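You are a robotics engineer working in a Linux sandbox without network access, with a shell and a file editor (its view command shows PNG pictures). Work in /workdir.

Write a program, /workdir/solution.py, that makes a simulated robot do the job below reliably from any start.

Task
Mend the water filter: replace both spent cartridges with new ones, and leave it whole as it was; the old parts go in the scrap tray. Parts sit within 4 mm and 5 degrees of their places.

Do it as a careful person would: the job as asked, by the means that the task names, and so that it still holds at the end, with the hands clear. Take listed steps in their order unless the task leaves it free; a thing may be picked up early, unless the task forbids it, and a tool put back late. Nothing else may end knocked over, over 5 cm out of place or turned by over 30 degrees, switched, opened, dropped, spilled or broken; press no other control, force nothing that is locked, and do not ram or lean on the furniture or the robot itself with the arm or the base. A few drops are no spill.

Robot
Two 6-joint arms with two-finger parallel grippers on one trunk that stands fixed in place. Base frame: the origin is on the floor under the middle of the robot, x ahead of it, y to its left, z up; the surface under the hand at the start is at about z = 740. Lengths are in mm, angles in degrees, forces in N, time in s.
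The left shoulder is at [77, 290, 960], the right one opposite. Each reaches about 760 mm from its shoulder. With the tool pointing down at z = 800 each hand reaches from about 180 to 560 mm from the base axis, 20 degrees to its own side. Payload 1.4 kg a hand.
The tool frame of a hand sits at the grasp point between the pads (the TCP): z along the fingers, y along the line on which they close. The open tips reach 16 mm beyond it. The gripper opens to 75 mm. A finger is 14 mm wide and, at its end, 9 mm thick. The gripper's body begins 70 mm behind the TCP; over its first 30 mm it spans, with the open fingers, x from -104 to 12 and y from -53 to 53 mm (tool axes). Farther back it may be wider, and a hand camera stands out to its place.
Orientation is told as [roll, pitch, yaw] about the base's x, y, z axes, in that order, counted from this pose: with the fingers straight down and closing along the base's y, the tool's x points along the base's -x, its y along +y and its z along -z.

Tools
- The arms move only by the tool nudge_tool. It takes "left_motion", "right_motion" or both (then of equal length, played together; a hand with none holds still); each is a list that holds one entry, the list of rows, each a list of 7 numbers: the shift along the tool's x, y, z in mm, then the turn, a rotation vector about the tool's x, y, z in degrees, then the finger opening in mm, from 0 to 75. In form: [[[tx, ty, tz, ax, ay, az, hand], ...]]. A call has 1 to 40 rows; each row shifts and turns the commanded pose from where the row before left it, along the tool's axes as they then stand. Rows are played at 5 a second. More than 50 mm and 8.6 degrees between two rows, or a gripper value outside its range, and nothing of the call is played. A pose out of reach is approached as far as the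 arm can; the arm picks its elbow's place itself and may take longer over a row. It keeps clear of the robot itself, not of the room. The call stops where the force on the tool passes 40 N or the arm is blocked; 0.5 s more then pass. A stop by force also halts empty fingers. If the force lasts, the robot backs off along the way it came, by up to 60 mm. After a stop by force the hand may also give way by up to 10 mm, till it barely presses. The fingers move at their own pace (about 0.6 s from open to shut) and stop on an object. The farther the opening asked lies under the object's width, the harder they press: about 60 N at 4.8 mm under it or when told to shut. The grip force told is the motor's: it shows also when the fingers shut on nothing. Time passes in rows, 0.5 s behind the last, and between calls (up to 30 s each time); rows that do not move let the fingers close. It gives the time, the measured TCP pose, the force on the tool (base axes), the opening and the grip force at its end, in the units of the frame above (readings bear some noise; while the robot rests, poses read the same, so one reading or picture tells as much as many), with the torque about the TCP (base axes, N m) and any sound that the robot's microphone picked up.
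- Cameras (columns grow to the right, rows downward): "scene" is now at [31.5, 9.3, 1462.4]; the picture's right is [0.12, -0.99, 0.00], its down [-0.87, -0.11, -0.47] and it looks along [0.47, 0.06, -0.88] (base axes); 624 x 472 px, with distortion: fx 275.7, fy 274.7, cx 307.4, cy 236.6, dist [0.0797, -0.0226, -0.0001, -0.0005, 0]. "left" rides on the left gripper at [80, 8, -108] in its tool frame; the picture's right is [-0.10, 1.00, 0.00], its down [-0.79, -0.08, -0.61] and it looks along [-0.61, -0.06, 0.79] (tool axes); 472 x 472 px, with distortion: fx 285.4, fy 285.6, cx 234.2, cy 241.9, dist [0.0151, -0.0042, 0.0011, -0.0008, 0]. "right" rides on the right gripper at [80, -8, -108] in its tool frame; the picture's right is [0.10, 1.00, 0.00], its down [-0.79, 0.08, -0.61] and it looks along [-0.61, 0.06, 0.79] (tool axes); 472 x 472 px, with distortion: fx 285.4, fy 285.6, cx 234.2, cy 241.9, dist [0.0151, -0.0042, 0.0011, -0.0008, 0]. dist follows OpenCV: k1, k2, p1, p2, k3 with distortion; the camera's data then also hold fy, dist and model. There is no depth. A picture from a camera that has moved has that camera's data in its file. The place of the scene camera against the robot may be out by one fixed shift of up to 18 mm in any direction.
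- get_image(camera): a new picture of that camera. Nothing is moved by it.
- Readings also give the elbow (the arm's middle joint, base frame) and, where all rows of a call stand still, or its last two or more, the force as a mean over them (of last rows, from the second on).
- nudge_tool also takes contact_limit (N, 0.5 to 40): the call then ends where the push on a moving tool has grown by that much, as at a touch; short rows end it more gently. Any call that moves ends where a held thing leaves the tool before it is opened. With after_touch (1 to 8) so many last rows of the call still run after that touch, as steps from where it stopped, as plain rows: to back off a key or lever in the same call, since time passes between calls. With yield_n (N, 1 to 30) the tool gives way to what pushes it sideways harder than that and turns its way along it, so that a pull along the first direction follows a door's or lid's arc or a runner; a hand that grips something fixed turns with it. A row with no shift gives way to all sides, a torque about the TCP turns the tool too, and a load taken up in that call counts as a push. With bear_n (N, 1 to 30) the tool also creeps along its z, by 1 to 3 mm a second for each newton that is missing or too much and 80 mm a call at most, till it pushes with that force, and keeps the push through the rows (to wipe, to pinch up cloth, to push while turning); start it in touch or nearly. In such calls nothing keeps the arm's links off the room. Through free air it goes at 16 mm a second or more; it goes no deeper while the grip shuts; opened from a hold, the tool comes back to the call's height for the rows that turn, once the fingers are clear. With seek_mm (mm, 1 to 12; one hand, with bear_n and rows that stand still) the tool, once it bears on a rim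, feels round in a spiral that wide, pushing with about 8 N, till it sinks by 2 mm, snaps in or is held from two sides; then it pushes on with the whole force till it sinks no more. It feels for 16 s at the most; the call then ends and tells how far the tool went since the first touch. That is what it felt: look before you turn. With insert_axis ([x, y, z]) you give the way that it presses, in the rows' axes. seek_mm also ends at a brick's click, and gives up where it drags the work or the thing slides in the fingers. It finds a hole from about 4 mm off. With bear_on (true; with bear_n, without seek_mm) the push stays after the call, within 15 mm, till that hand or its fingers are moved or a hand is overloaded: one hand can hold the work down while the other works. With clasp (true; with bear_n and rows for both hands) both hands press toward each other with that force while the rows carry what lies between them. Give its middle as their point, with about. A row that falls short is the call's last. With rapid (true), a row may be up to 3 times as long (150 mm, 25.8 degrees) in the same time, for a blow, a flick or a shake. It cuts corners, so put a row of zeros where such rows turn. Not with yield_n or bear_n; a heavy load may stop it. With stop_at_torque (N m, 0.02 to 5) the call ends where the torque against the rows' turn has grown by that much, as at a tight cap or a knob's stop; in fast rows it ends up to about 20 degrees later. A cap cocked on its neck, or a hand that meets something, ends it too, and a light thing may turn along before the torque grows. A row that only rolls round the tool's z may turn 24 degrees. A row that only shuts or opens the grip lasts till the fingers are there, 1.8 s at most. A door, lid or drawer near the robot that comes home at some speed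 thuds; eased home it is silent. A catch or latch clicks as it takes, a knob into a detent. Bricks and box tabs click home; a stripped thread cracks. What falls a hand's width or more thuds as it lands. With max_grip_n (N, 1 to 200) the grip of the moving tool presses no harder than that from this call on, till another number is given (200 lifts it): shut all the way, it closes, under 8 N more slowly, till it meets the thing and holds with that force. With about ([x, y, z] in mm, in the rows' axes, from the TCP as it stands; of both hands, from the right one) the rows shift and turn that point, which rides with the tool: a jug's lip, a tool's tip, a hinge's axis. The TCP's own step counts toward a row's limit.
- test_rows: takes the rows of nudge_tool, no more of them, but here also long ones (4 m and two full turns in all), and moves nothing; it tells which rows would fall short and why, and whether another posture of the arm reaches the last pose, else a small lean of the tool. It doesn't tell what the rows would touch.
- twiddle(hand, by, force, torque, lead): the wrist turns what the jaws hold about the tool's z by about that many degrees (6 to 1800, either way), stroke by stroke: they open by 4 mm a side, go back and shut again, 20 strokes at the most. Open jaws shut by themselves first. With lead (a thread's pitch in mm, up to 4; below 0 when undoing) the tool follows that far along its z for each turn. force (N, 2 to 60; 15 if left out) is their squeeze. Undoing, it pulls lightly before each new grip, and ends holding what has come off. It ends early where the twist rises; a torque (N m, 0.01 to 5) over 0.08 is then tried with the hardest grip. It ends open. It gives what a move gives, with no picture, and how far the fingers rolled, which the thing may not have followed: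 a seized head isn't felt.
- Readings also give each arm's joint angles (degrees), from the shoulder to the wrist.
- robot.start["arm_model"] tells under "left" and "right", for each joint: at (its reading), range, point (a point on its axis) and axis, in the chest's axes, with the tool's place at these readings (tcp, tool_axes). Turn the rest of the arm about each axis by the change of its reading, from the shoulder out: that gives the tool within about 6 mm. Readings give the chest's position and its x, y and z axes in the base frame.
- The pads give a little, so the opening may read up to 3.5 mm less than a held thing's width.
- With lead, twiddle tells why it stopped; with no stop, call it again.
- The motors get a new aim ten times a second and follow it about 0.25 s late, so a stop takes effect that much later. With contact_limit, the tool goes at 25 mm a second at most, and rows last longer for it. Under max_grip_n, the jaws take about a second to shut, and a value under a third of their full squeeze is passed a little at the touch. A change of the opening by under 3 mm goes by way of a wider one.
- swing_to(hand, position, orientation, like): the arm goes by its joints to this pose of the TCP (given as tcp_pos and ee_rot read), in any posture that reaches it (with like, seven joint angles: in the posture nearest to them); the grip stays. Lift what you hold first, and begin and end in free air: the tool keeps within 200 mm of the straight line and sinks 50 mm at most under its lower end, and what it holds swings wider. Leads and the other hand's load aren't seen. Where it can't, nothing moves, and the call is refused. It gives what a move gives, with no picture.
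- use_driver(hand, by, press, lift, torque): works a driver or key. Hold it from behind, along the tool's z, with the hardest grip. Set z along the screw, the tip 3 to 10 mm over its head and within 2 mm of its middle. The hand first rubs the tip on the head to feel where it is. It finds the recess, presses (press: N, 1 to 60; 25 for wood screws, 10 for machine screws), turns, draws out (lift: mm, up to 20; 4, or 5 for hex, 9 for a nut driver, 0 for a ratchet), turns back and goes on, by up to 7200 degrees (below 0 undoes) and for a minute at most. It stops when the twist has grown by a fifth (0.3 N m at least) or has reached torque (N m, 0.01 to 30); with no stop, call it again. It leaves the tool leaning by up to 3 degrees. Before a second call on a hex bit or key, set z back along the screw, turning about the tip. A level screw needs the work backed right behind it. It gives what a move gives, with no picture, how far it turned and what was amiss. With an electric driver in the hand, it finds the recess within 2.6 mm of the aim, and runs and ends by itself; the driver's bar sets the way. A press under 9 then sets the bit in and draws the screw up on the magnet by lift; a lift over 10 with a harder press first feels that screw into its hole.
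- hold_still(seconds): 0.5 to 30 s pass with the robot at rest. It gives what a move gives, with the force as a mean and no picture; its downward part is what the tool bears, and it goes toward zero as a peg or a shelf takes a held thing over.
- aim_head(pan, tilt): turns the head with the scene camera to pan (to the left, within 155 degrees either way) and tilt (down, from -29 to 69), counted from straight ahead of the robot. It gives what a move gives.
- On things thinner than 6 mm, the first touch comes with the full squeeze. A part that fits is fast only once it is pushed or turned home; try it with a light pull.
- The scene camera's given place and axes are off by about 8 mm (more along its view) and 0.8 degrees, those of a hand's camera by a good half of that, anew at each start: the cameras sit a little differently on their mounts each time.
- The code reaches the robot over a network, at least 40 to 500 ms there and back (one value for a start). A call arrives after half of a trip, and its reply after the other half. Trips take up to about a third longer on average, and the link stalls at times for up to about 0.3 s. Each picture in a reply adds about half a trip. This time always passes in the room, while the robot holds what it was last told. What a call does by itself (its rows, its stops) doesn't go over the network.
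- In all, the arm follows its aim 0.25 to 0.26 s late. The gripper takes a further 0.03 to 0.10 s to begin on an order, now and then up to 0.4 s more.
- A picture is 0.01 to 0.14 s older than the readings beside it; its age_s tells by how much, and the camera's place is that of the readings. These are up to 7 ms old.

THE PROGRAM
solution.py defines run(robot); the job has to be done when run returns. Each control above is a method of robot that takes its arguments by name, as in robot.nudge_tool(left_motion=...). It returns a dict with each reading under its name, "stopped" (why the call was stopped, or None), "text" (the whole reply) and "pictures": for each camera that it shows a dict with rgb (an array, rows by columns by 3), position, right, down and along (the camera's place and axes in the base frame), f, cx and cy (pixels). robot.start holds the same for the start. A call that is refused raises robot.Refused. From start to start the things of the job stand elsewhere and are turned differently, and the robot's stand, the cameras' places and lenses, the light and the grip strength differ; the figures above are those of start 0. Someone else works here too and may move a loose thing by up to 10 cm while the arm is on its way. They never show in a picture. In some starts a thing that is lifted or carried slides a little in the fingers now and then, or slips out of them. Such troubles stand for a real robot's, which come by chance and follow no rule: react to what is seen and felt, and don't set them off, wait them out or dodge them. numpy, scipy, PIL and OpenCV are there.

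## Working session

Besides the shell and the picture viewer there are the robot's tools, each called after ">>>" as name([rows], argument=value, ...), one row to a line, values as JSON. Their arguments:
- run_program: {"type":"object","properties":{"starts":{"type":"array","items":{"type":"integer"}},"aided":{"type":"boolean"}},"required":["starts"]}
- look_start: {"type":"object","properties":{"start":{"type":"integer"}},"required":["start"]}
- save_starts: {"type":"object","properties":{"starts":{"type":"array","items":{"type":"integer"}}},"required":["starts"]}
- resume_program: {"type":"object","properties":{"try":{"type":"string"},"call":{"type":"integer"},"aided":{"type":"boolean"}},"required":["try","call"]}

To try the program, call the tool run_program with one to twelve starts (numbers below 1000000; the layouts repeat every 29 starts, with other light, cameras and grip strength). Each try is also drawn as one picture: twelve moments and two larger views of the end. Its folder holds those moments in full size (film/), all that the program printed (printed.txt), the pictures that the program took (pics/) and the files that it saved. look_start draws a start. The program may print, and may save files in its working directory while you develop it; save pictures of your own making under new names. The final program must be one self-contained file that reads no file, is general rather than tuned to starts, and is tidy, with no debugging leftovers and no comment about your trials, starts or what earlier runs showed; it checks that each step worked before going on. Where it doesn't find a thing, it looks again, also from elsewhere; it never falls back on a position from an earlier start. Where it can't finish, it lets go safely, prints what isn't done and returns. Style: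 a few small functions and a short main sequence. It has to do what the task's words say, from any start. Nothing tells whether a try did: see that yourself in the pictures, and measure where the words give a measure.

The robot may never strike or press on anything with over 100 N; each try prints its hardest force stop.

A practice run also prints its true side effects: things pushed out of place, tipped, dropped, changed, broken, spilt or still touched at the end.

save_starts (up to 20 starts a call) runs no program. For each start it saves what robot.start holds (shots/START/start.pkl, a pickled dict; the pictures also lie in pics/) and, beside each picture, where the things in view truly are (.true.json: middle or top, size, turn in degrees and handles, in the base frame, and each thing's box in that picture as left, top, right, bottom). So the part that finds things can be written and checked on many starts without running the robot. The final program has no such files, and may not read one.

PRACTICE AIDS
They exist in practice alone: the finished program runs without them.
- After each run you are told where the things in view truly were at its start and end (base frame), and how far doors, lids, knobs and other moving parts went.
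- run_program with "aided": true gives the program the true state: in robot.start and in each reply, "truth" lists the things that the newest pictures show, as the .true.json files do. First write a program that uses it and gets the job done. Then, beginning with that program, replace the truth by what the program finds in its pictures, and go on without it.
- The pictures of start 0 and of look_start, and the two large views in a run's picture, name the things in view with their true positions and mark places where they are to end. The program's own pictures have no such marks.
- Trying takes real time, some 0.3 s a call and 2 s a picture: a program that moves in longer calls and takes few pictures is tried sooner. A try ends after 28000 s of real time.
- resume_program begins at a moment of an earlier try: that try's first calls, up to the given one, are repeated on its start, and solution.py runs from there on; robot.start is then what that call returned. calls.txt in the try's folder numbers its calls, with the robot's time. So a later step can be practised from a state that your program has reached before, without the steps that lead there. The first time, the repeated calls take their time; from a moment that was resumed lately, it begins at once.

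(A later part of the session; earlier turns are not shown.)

View /workdir/v/a.png

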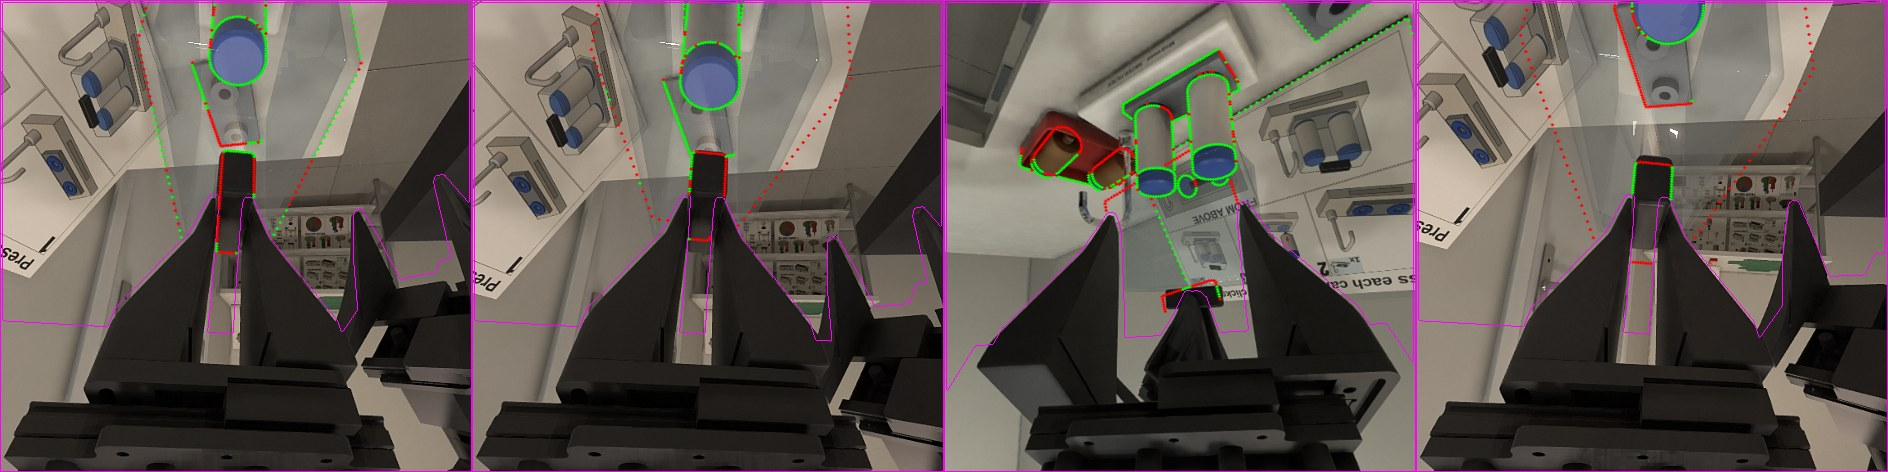

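```bash
cd /workdir
cat hb.py hb.sh
```

```text
"""in-hand errors at each look, replayed"""
from bench import *
def one(run):
    info={};of=lib.fit;ofo=Sight.follow;cur=[None,[]]
    def fit(view,guess,looks,others,doubt,reach):
        f=of(view,guess,looks,others,doubt,reach);cur[1].append(quality(f,looks));return f
    def follow(s,v,n):
        cur[1]=[];r=ofo(s,v,n)
        if s.map.carrier[n]: info[len(G.rob.log)-1]=(cur[1][0],max(cur[1]))
        return r
    lib.fit,Sight.follow=fit,follow
    try: rows=bench(run)
    finally: lib.fit,Sight.follow=of,ofo
    L=pickle.load(open(f'runs/{run}/log.pkl','rb'));out=[]
    for k,c,seen,car,E,d in rows:
        for t in car:
            if car[t] in SIDES and t in E and 'filter' in E and k in info:
                e=E[t][0]-E['filter'][0]*(1,1,0);z=[x for x in L[k][2]['truth'] if x['name']=='water filter'][0]['centre']
                last=L[k+1][0]!='get_image' and not any(x[0]=='get_image' for x in L[k+1:k+5])
                out.append((run,k,t,car[t]==c,t in seen,*info[k],e,E[t][1],last and 'filter' in seen and c!=car[t]))
    return out
if __name__=='__main__':
    tag=sys.argv[1];R=[]
    for run in sys.argv[2:]: R+=one(run)
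    pickle.dump(R,open(f'/tmp/hb_{tag}.pkl','wb'))
export OMP_NUM_THREADS=1
i=0; for r in "$@"; do i=$((i+1)); if [ $((i%2)) = 1 ]; then A="$A $r"; else B="$B $r"; fi; done
python3 hb.py a $A & python3 hb.py b $B; wait
python3 - <<'F'
import pickle,numpy as np
np.set_printoptions(precision=2,suppress=True,linewidth=200)
R=pickle.load(open('/tmp/hb_a.pkl','rb'))+pickle.load(open('/tmp/hb_b.pkl','rb'))
for kind in ('hood','spent','fresh'):
  for own in (1,0):
    X=[r for r in R if r[2].startswith(kind) and r[3]==own]
    print(kind,own,len(X),'seen %.2f'%np.mean([r[4] for r in X]),'q',np.percentile([r[5] for r in X],[5,25,50,90]),'best',np.percentile([r[6] for r in X],[5,25,50]),'tilt',np.percentile([abs(r[8]) for r in X],[50,90,98]))
X=[r for r in R if r[9] and r[2][0]!='s']
for kind in 'fh':
    Y=[r for r in X if r[2][0]==kind]
    print(kind,len(Y),'lateral',np.percentile([np.hypot(*r[7][:2]) for r in Y],[50,75,90,100]),'z',np.percentile([abs(r[7][2]) for r in Y],[50,90,100]),'tilt',np.percentile([abs(r[8]) for r in Y],[50,90,100]))
print([(r[0][4:].replace('start',''),r[1],r[2][0],r[7].round(1).tolist(),round(r[8],1)) for r in X if np.hypot(*r[7][:2])>2.8 or abs(r[8])>2])
F
```

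```bash
cd /workdir && ls && wc -l src/*.py lib.py
```

```text
__pycache__
b.sh
ba2.pkl
bench.py
build.sh
carry.py
dev.py
dev_solution.py
e.py
ed.py
f3.sh
fin.py
fuzz.py
fuzz2.py
fuzz3.py
hb.py
hb.sh
ins.py
jump.py
lay.py
lib.py
lie.py
lie2.py
lie3.py
mont.py
off.py
old
pics
q.py
r1.py
r2.py
r3.py
res_solution.py
runs
s1.py
s2.py
s3.py
shots
show_truth.py
shp.py
sim.py
sim.sh
sim2.py
slid.py
solution.py
src
start0
sv.py
t1.py
t3.py
t4.py
tr.sh
unseen.py
v
   140 src/p1.py
   125 src/p2.py
   164 src/p3.py
   148 src/p4.py
   241 src/p5.py
    98 src/p6.py
   126 src/p7.py
   385 src/p8.py
   222 src/p9.py
  1649 lib.py
  3298 total
```

```bash
cd /workdir && cat src/p1.py src/p2.py src/p3.py
```

```text
"""Replace the two spent cartridges of the water filter and put its hood back.

The cameras fit outline models of the parts (pictures, sight). One Kalman filter turns
these fits into the places of the parts and into a calibration of the two arms (map).
Grips, viewpoints and ways are chosen from the map (planning, handling). Each step of
the job is checked, and tried again in another way after a trouble; see run at the end.

Lengths are in mm, angles in degrees, forces in N; poses are 4 x 4 matrices.
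"""
import itertools
from collections import namedtuple
from contextlib import suppress

import cv2
import numpy as np
from numpy.linalg import inv, norm
from scipy.linalg import block_diag
from scipy.spatial import ConvexHull
from scipy.spatial.transform import Rotation

TABLE = 740.0
UP = np.array([0.0, 0.0, 1.0])
SIDES = {"left": 1, "right": -1}
DIRECTIONS = np.array([(np.cos(rise) * np.cos(angle), np.cos(rise) * np.sin(angle), np.sin(rise))
                       for rise in np.radians(np.arange(-90, 91, 10))
                       for angle in np.linspace(0, 2 * np.pi, 1 + int(59 * np.cos(rise)), endpoint=False)])


class Trouble(Exception):
    """A step did not work."""


# ---------------------------------------------------------------- geometry

def turn(x=0.0, y=0.0, z=0.0):
    """The pose that turns by this rotation vector."""
    pose = np.eye(4)
    pose[:3, :3] = cv2.Rodrigues(np.radians([x, y, z]))[0]
    return pose


def shift(x=0.0, y=0.0, z=0.0):
    pose = np.eye(4)
    pose[:3, 3] = x, y, z
    return pose


def from_six(six):
    return shift(*six[:3]) @ turn(*six[3:])


def to_six(pose):
    """The shift and the rotation vector of a pose."""
    return np.r_[pose[:3, 3], np.degrees(cv2.Rodrigues(pose[:3, :3].copy())[0].ravel())]


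def apply(pose, points):
    return np.asarray(points) @ pose[:3, :3].T + pose[:3, 3]


def backed(poses, *distances):
    """For each tool pose, those that lie these distances behind it."""
    return np.asarray(poses)[..., None, :, :] @ np.array([shift(z=-distance) for distance in distances])


def bearing(vector):
    return np.degrees(np.arctan2(vector[1], vector[0]))


def lean(pose):
    """The angle between a pose's z axis and the vertical."""
    return np.degrees(np.arccos(np.clip(pose[2, 2], -1, 1)))


def between(start, end, step=35.0, angle=6.0):
    """Poses along the straight way from start to end, without the start."""
    way, spin = end[:3, 3] - start[:3, 3], to_six(inv(start) @ end)[3:]
    count = int(max(1, np.ceil(norm(way) / step), np.ceil(norm(spin) / angle)))
    return [shift(*way * k / count) @ start @ turn(*spin * k / count) for k in range(1, count + 1)]


# -------------------------------------------------------------- kinematics

DOWN = np.diag([-1.0, 1.0, -1.0, 1.0])
WRIST = np.array([-44.0, 0.0, -166.3])
LOWEST = np.array([-148.0, -75.0, 24.0, -88.0, 2.0, -118.0])
HIGHEST = np.array([173.0, 118.0, 150.0, 88.0, 178.0, 118.0])


def tool_at(point, heading, tilt):
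    """A tool pose with level jaws whose fingers are tilted from straight down toward the heading."""
    return shift(*point) @ turn(z=heading) @ turn(y=-tilt) @ DOWN


def shoulder(side):
    return np.array([60.0, 300.0 * SIDES[side], 960.0])


def chain(side, q):
    """The tool's pose at these joint angles, and a point on and the axis of each joint."""
    sign = SIDES[side]
    links = [shoulder(side), (20, 0, 0), (0, 0, 264), (245, 0, 60), (0, 0, -74), (0, 0, 0)]
    axes = np.array([(0, 0, -sign), (0, 1, 0), (0, 1, 0), (0, 1, 0), (sign, 0, 0), (0, 0, sign)], float)
    pose, points = np.eye(4), []
    for k, angle in enumerate(q - np.array([0, 0, 90, 90, 90, 0])):
        pose = pose @ shift(*links[k]) @ turn(*axes[k] * angle)
        points.append(pose[:3, 3])
        axes[k] = pose[:3, :3] @ axes[k]
    return pose @ DOWN @ shift(*-WRIST), np.array(points), axes


def angles(side, poses):
    """The joint angles for one or many tool poses; beyond reach the elbow comes out straight."""
    sign, axes = SIDES[side], np.moveaxis((poses @ DOWN)[..., :3, :3], (-2, -1), (0, 1))
    x, y, z = np.moveaxis(poses[..., :3, :] @ np.r_[WRIST, 1] - shoulder(side), -1, 0)
    swing = np.arctan2(y, x)
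    ahead = np.cos(swing) * axes[0] + np.sin(swing) * axes[1]
    across = np.cos(swing) * axes[1] - np.sin(swing) * axes[0]
    pitch = np.arctan2(ahead[2], axes[2, 2])
    out, up = np.hypot(x, y) - 20 + 74 * np.sin(pitch), z + 74 * np.cos(pitch)
    upper, fore = 264.0, np.hypot(245, 60)
    bend = np.arccos(np.clip((out ** 2 + up ** 2 - upper ** 2 - fore ** 2) / (2 * upper * fore), -1, 1))
    lift = np.arctan2(out, up) - np.arctan2(fore * np.sin(bend), upper + fore * np.cos(bend))
    elbow = bend + np.arctan2(60, 245)
    aside, roll = np.arcsin(np.clip(-across[2], -1, 1)), np.arctan2(across[0], across[1])
    joints = [-sign * swing, lift, elbow, pitch - lift - elbow + np.pi, np.pi / 2 + sign * aside, sign * roll]
    return np.degrees(np.stack(joints, -1))


def levers(side, q, point):
    """The torque on each joint, in N m, for each N along x, y and z at a point of the tool."""
    pose, points, axes = chain(side, q)
    return np.cross(axes, apply(pose, point) - points) / 1000


def read_tool(reply, side):
    roll, pitch, yaw = reply[side + "_ee_rot"]
    return shift(*reply[side + "_tcp_pos"]) @ turn(z=yaw) @ turn(y=pitch) @ turn(x=roll) @ DOWN


# ------------------------------------------------------------------ shapes
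# A solid is the convex hull of its corners. The looks of a thing are solids with a colour,
# its bulk is what the arms keep clear of, and its stances are the ways it may rest on the
# table: (pose, turns about the vertical, spread).

Kind = namedtuple("Kind", "looks bulk stances weight", defaults=[0])


def lathe(*rings, x=0.0, count=40):
    """An upright round solid from rings (radius, height)."""
    around = (np.arange(count) + 0.5) * 2 * np.pi / count
    return np.vstack([np.c_[x + r * np.cos(around), r * np.sin(around), np.full(count, z)] for r, z in rings])


def slab(length, width, bottom, top, radius, taper=0.0):
    """A block with rounded upright edges."""
    corners = lathe((radius - taper, bottom), (radius, top), count=16)
    corners[:, :2] += np.sign(corners[:, :2]) * (length / 2 - radius, width / 2 - radius)
    return corners


def box(xs, ys, zs):
    return np.array(list(itertools.product(xs, ys, zs)), float)


def rod(start, end, radius):
    ball = lathe((0.5, -0.87), (1, 0), (0.5, 0.87), count=8) * radius
    return np.vstack([ball + start, ball + end])


def jaws(parts, opening):
    """The solids of both fingers, from those of one."""
    return [(np.array(part) + (0, opening / 2, 0)) * (1, side, 1) for part in parts for side in (1, -1)]


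def cartridge(colour):
    """A cartridge, counted from the middle of its cap."""
    looks = [(lathe((21.7, -8.1), (21.7, 5.9), (19.4, 8.4)), "blue"), (lathe((21.8, -84.7), (21.8, -8.1)), colour)]
    stances = [(shift(z=100.5), [0], (12, 12, 4, 0.7, 0.7, 0)),
               (shift(z=23) @ turn(y=90), range(0, 360, 20), (3, 12, 12, 12, 4, 0))]
    stances += [(shift(z=height) @ turn(y=angle), range(0, 360, 20), (12, 12, 12, 12, 12, 0))
                for height, angle in ((48, 70), (76, 45), (60, 90))]
    stances += [(shift(z=138), [0], (12, 12, 8, 6, 6, 0))]
    return Kind(looks, [lathe((22, -84), (22, 8.5), count=16), lathe((7, -100.5), (7, -84), count=8)], stances, 1.0)


def leaflet():
    """The leaning card with the two blue circles of its drawing; the wall stands behind it."""
    card = shift(0, -94, 1) @ turn(x=61)
    circles = [(apply(card, lathe((19.5, 0), x=x) + (0, 67, 0)), "blue") for x in (48.5, 116.5)]
    sheet = apply(card, box((-210, 210), (0, 303), [0]))
    bulk = [np.vstack([sheet, box((-210, 210), [97], [0])]), box((-900, 900), (120, 200), (0, 700))]
    return Kind(circles + [(sheet, "white")], bulk, [(np.eye(4), range(-114, -60, 6), FLAT)])


FLAT = (15, 15, 0.3, 0.1, 0.1, 8)
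NUDGED = (2, 2, 0, 0, 0, 1.5)
SOCKETS = [shift(37, 0, 130.5), shift(-37, 0, 130.5)]
HOOD_SEAT = shift(z=30)
KINDS = {
    "tray": Kind([(slab(141, 171, 0, 29, 13.5, taper=2.6), "red")],
                 [box((x * 64, x * 71), (-86, 86), (0, 30)) for x in (1, -1)]
                 + [box((-71, 71), (y * 79, y * 86), (0, 30)) for y in (1, -1)],
                 [(np.eye(4), range(0, 360, 12), FLAT)]),
    "filter": Kind([(lathe((20.6, 41.6), (20.6, 44.9), x=x), "blue") for x in (37, -37)]
                   + [(slab(125.2, 50.4, 30.4, 41.6, 0.3), "grey")],
                   [box((-82, 126), (-45, 45), (0, 30)), box((-63, 63), (-25, 25), (30, 45)),
                    box((93, 107), (-56, 28), (30, 177))],
                   [(np.eye(4), range(-160, -15, 8), FLAT)]),
    "hood": Kind([(slab(59, 12, 121, 139, 2), "black"), (slab(134, 58.5, 0, 119.2, 3), "clear")],
                 [box((-30, 30), (-7, 7), (121, 139)), box((-68, 68), (-30, 30), (0, 121))],
                 [(np.eye(4), range(0, 360, 10), (15, 15, 1, 0.3, 0.3, 8)),
                  (shift(z=40), range(0, 360, 10), (15, 15, 15, 8, 8, 8))]
                 + [(shift(z=29.3) @ turn(x=x), range(0, 360, 12), (15, 6, 15, 6, 8, 6)) for x in (90, -90)], 2.0),
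    "leaflet": leaflet(),
    "holder": Kind([(slab(151, 71, 0, 5, 2), "grey")],
                   [box((-75, 75), (-35, 35), (0, 5))] + [lathe((17, 5), (17, 22), x=x, count=12) for x in (37, -37)],
                   [(np.eye(4), range(0, 360, 12), FLAT)]),
    "spent": cartridge("brown"),
    "fresh": cartridge("white"),
}

FINGER_LOOKS = [[(8, 0, 13.8), (8, 2.2, 13.8), (0.8, 0, 15.6), (0.8, 1.2, 15.6), (-5.2, 0, 13.7),
                 (8, 7.2, -13.7), (8, 1, -13.7), (-21, 0.5, -2.2)],
                [(8, 9.1, -17.7), (8, 22.8, -50.7), (8, 12, -50.7), (8, 4, -17.7)]]
FINGER_WAIST = [(8, 0, -14), (8, 7.5, -14), (-33, 0, -14), (-33, 3, -14)]
FINGER_BULK = [[(8, 0, 14), (8, 2.5, 14), (1, 0, 16), (-5, 0, 14)] + FINGER_WAIST,
               FINGER_WAIST + [(8, 23, -51), (8, 23, -70), (8, 2, -70), (-84, 2, -64)]]
CAMERA = box((58, 102), (-28, 28), (-130, -90))
HAND_BULK = [box((-104, 12), (-56, 56), (-100, -60)), box((-84, 0), (-42, 42), (-200, -100)),
             box((0, 70), (-15, 15), (-135, -105)), CAMERA]


def kind_of(name):
    return KINDS[name.split()[0]]


def foot_of(name):
    return np.array([0, 0, kind_of(name).bulk[-1][:, 2].min()])


def extents(solids, directions):
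    """How far each solid reaches in each direction."""
    starts = np.cumsum([0] + [len(solid) for solid in solids[:-1]])
    return np.maximum.reduceat(np.float32(np.vstack(solids) @ directions.T), starts)


def gap(solids, others):
    """A lower bound on the distance between two sets of solids; below zero where they overlap."""
    return (-extents(others, -DIRECTIONS)[None] - extents(solids, DIRECTIONS)[:, None]).max(2).min()


def hand_bulk(pose, opening):
    return [apply(pose, solid) for solid in jaws(FINGER_BULK, opening) + HAND_BULK]


def arm_bulk(side, pose, opening):
    """The solids of an arm whose tool is at this pose: fingers, hand, wrist, forearm, upper arm."""
    _, (_, base, elbow, pitch, wrist, _), axes = chain(side, angles(side, pose))
    knuckle = elbow + np.cross(pitch - elbow, axes[2]) / 4
    motor = wrist + axes[4] * SIDES[side] * 70
    links = [rod(wrist, motor, 40), rod(pitch, wrist, 52), rod(knuckle, pitch, 46), rod(base, elbow, 55)]
    return hand_bulk(pose, opening) + links


# ---------------------------------------------------------------- pictures

CONTRAST = {"blue": (-1, 0, 1), "red": (1, -1, 0), "brown": (0, 0, 0), "black": (-0.33, -0.34, -0.33),
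            "grey": (-0.33, -0.34, -0.33), "white": (0, 0, 0), "clear": (-1.5, 0.8, 0.5)}
COLOURS = list(CONTRAST)
PALE = [COLOURS.index("white"), COLOURS.index("clear")]
BLUR = 0.4
Fit = namedtuple("Fit", "pose information vector shown agreed")


def camera_pose(picture):
    pose = shift(*picture["position"])
    pose[:3, :3] = Rotation.from_matrix(np.c_[picture["right"], picture["down"], picture["along"]]).as_matrix()
    return pose


def colour_masks(image):
    """Which of the colours each pixel may be."""
    red, green, blue = np.moveaxis(np.log(image + 0.03), 2, 0)
    light, plain, reddish = image.mean(2), np.abs(blue - red) < 0.33, red - green > 0.6
    masks = {"blue": blue - red > 0.33, "red": reddish, "black": (light < 0.4) & ~reddish,
             "brown": (red - blue > 0.05) & (red - green < 0.55) & (light < 0.75), "white": plain & (light > 0.4),
             "grey": plain & (blue - red > 0.02) & (light < 0.85), "clear": light > 0}
    return np.array([masks[colour] for colour in COLOURS])


def contrast(change, colours):
    """How plainly a change of colour, from outside to inside, marks the edge of solids of these colours."""
    ways = np.array(list(CONTRAST.values()))[colours, None]
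    return np.where(ways.any(2), (change * ways).sum(2), norm(change, axis=2) / 1.8)


class View:
    """A picture with its colours scaled so that the table is about 1, 1, 1."""

    def __init__(self, camera, picture):
        self.camera, self.told = camera, camera_pose(picture)
        self.focal = np.array([picture["f"], picture.get("fy", picture["f"])])
        self.centre = np.array([picture["cx"], picture["cy"]])
        self.dist = np.array(picture.get("dist", np.zeros(5)), float)
        rgb = picture["rgb"].astype(np.float32)
        light = rgb.mean(2)
        self.image = cv2.GaussianBlur(rgb / np.median(rgb[light >= np.percentile(light, 70)], 0), (0, 0), 0.7)
        self.masks = colour_masks(self.image)
        self.hidden = np.pad(np.zeros_like(light, np.uint8)[3:-3, 3:-3], 3, constant_values=1)

    def project(self, points):
        """The pixels of points in the camera's frame."""
        flat = points[..., :2] / np.maximum(points[..., 2:], 5)
        square = np.minimum((flat ** 2).sum(-1, keepdims=True), 2.5)
        k1, k2, p1, p2 = self.dist[:4]
        skew = np.array([p2, p1])
        bent = flat * (1 + k1 * square + k2 * square ** 2 + 2 * (flat @ skew)[..., None]) + square * skew
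        return bent * self.focal + self.centre

    def ray(self, pixel):
        """The direction, in the camera's frame, in which a pixel looks."""
        lens = np.array([[self.focal[0], 0, self.centre[0]], [0, self.focal[1], self.centre[1]], [0, 0, 1]])
        return np.r_[cv2.undistortPoints(np.array([[pixel]], float), lens, self.dist).ravel(), 1]

    def cells(self, pixels):
        """The rows and columns of pixels, kept within the picture."""
        return tuple(np.clip(pixels[:, ::-1].round().astype(int), 0, np.array(self.hidden.shape) - 1).T)

    def shows(self, colours, pixels):
        """May each pixel be of its colour?"""
        return self.masks[(colours, *self.cells(pixels))]

    def paint(self, mask, points):
        """Mark a solid, with a little rim, in a mask."""
        if points[:, 2].max() > 15:
            pixels = np.clip(self.project(points[points[:, 2] > 15]), -3000, 3000)
            hull = cv2.convexHull(pixels.round().astype(np.int32))
            cv2.fillConvexPoly(mask, hull, 1)
            cv2.polylines(mask, [hull], True, 1, 3)


def layered(view, pose, looks, others, hidden):
    """The solids of a thing, each with its colour and the mask of what is hidden at its depth."""
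    solids = [(apply(pose, corners), k) for k, (corners, _) in enumerate(looks)]
    solids += [(points, None) for points in others]
    hidden, layers = hidden.copy(), [None] * len(looks)
    for points, k in sorted(solids, key=lambda solid: norm(solid[0], axis=1).max()):
        if k is not None:
            layers[k] = (looks[k][0], COLOURS.index(looks[k][1]), hidden.copy())
        if all(layers):
            return layers
        if k is None or looks[k][1] != "clear":
            view.paint(hidden, points)


def unclear(pose, corners, colour, spots):
    """Which spots lie in the shadow under a dark solid, or on a top face seen so flat that it mirrors the room."""
    top, eye = corners[:, 2].max(), -pose[:3, 3] @ pose[:3, :3]
    flat = -0.05 < (eye[2] - top) / norm(eye - corners[0]) < 0.28
    return flat & (spots[:, 2] > top - 0.1) | (colour not in PALE) & (spots[:, 2] == 0)


def outline(view, pose, layers):
    """The visible outline of a thing: points on it, their normals in the picture, their colours and solids."""
    found = [(np.zeros((0, 3)), np.zeros((0, 2)), np.zeros(0, int), np.zeros(0, int))]
    for index, (corners, colour, hidden) in enumerate(layers):
        points = apply(pose, corners)
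        if points[:, 2].min() < 15:
            continue
        flat = points[:, :2] / points[:, 2:] * view.focal
        ring = cv2.convexHull(flat.astype(np.float32), returnPoints=False).ravel()
        ring = np.r_[ring, ring[0]]
        length = np.r_[0, np.cumsum(norm(np.diff(flat[ring], axis=0), axis=1))]
        along = np.arange(1, length[-1], max(2.5, length[-1] / 150))
        edge = np.searchsorted(length, along) - 1
        first, second = ring[edge], ring[edge + 1]
        part = (along - length[edge]) / (length[edge + 1] - length[edge])
        part = part * points[first, 2] / (part * points[first, 2] + (1 - part) * points[second, 2])
        spots = corners[first] + (corners[second] - corners[first]) * part[:, None]
        normals = (flat[second] - flat[first])[:, ::-1] * (1, -1)
        normals /= norm(normals, axis=1)[:, None]
        free = (hidden[view.cells(view.project(apply(pose, spots)))] == 0) & ~unclear(pose, corners, colour, spots)
        found.append((spots[free], normals[free], np.full(free.sum(), colour), np.full(free.sum(), index)))
    return [np.concatenate(column) for column in zip(*found)]


def edges(view, pixels, normals, colours, reach):
    """How far out along each normal the picture's edge of that colour lies, and how plain it is (0 to 1)."""
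    steps = np.arange(-reach - 1, reach + 1.01, 0.5)
    lines = (pixels[:, None] + normals[:, None] * steps[:, None]).astype(np.float32)
    profile = cv2.remap(view.image, lines, None, cv2.INTER_LINEAR, borderMode=cv2.BORDER_REPLICATE)
    slope = contrast(profile[:, :-2] - profile[:, 2:], colours)
    before, here, after, steps = slope[:, :-2], slope[:, 1:-1], slope[:, 2:], steps[2:-2]
    peaks = np.where((here >= before) & (here > after), here, 0)
    best = np.arange(len(pixels)), np.argmax(peaks * np.exp(-0.7 * (steps / reach) ** 2), 1)
    bend = np.minimum(before[best] - 2 * here[best] + after[best], -1e-6)
    offsets = steps[best[1]] + np.clip(0.25 * (before[best] - after[best]) / bend, -0.5, 0.5)
    inside = view.shows(colours, pixels + normals * (offsets - 2)[:, None])
    return offsets, np.clip((peaks[best] - 0.008) / 0.025, 0, 1) * inside


def fit(view, guess, looks, others, doubt, reach):
    """Snap a thing onto the picture's edges, from a guess with the covariance doubt.

    Gives its pose in the camera's frame, what the picture alone says of a step from there
    (information matrix and vector), and for each solid how many outline points show and agree.
    The seventh number of the step is how far blur moves the edges of dark solids.
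    """
    step, firm = np.zeros(7), block_diag(inv(doubt + np.eye(6) * 1e-4), 1 / BLUR ** 2)
    for reach in [*np.geomspace(reach, 2, 2 + int(2.5 * np.log(reach / 2))), 2]:
        pose = guess @ from_six(step[:6])
        spots, normals, colours, solids = outline(view, pose, layered(view, pose, looks, others, view.hidden))
        if len(spots) < 15:
            return Fit(pose, np.zeros((6, 6)), np.zeros(6), np.zeros(len(looks)), np.zeros(len(looks)))
        pixels = view.project(apply(pose, spots))
        offsets, plain = edges(view, pixels, normals, colours, reach)
        tried = [view.project(apply(guess @ from_six(step[:6] + small), spots)) for small in np.eye(6) * 0.1]
        slopes = np.c_[((np.array(tried) - pixels) * normals).sum(-1).T * 10, ~np.isin(colours, PALE)]
        target = offsets + slopes[:, :6] @ step[:6]
        for width in (reach, 0.3 * reach, 0.3 * reach, 0.3 * reach):
            weights = plain / (1 + ((target - slopes @ step) / width) ** 2) / (0.5 * reach) ** 2
            matrix = (slopes.T * weights) @ slopes + firm
            step = np.linalg.solve(matrix, (slopes.T * weights) @ target)
    agree = (np.abs(target - slopes @ step) < 1) & (plain > 0.3)
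    return Fit(guess @ from_six(step[:6]), inv(inv(matrix)[:6, :6]) - firm[:6, :6], firm[:6, :6] @ step[:6],
               np.bincount(solids, minlength=len(looks)), np.bincount(solids, agree, len(looks)))
```

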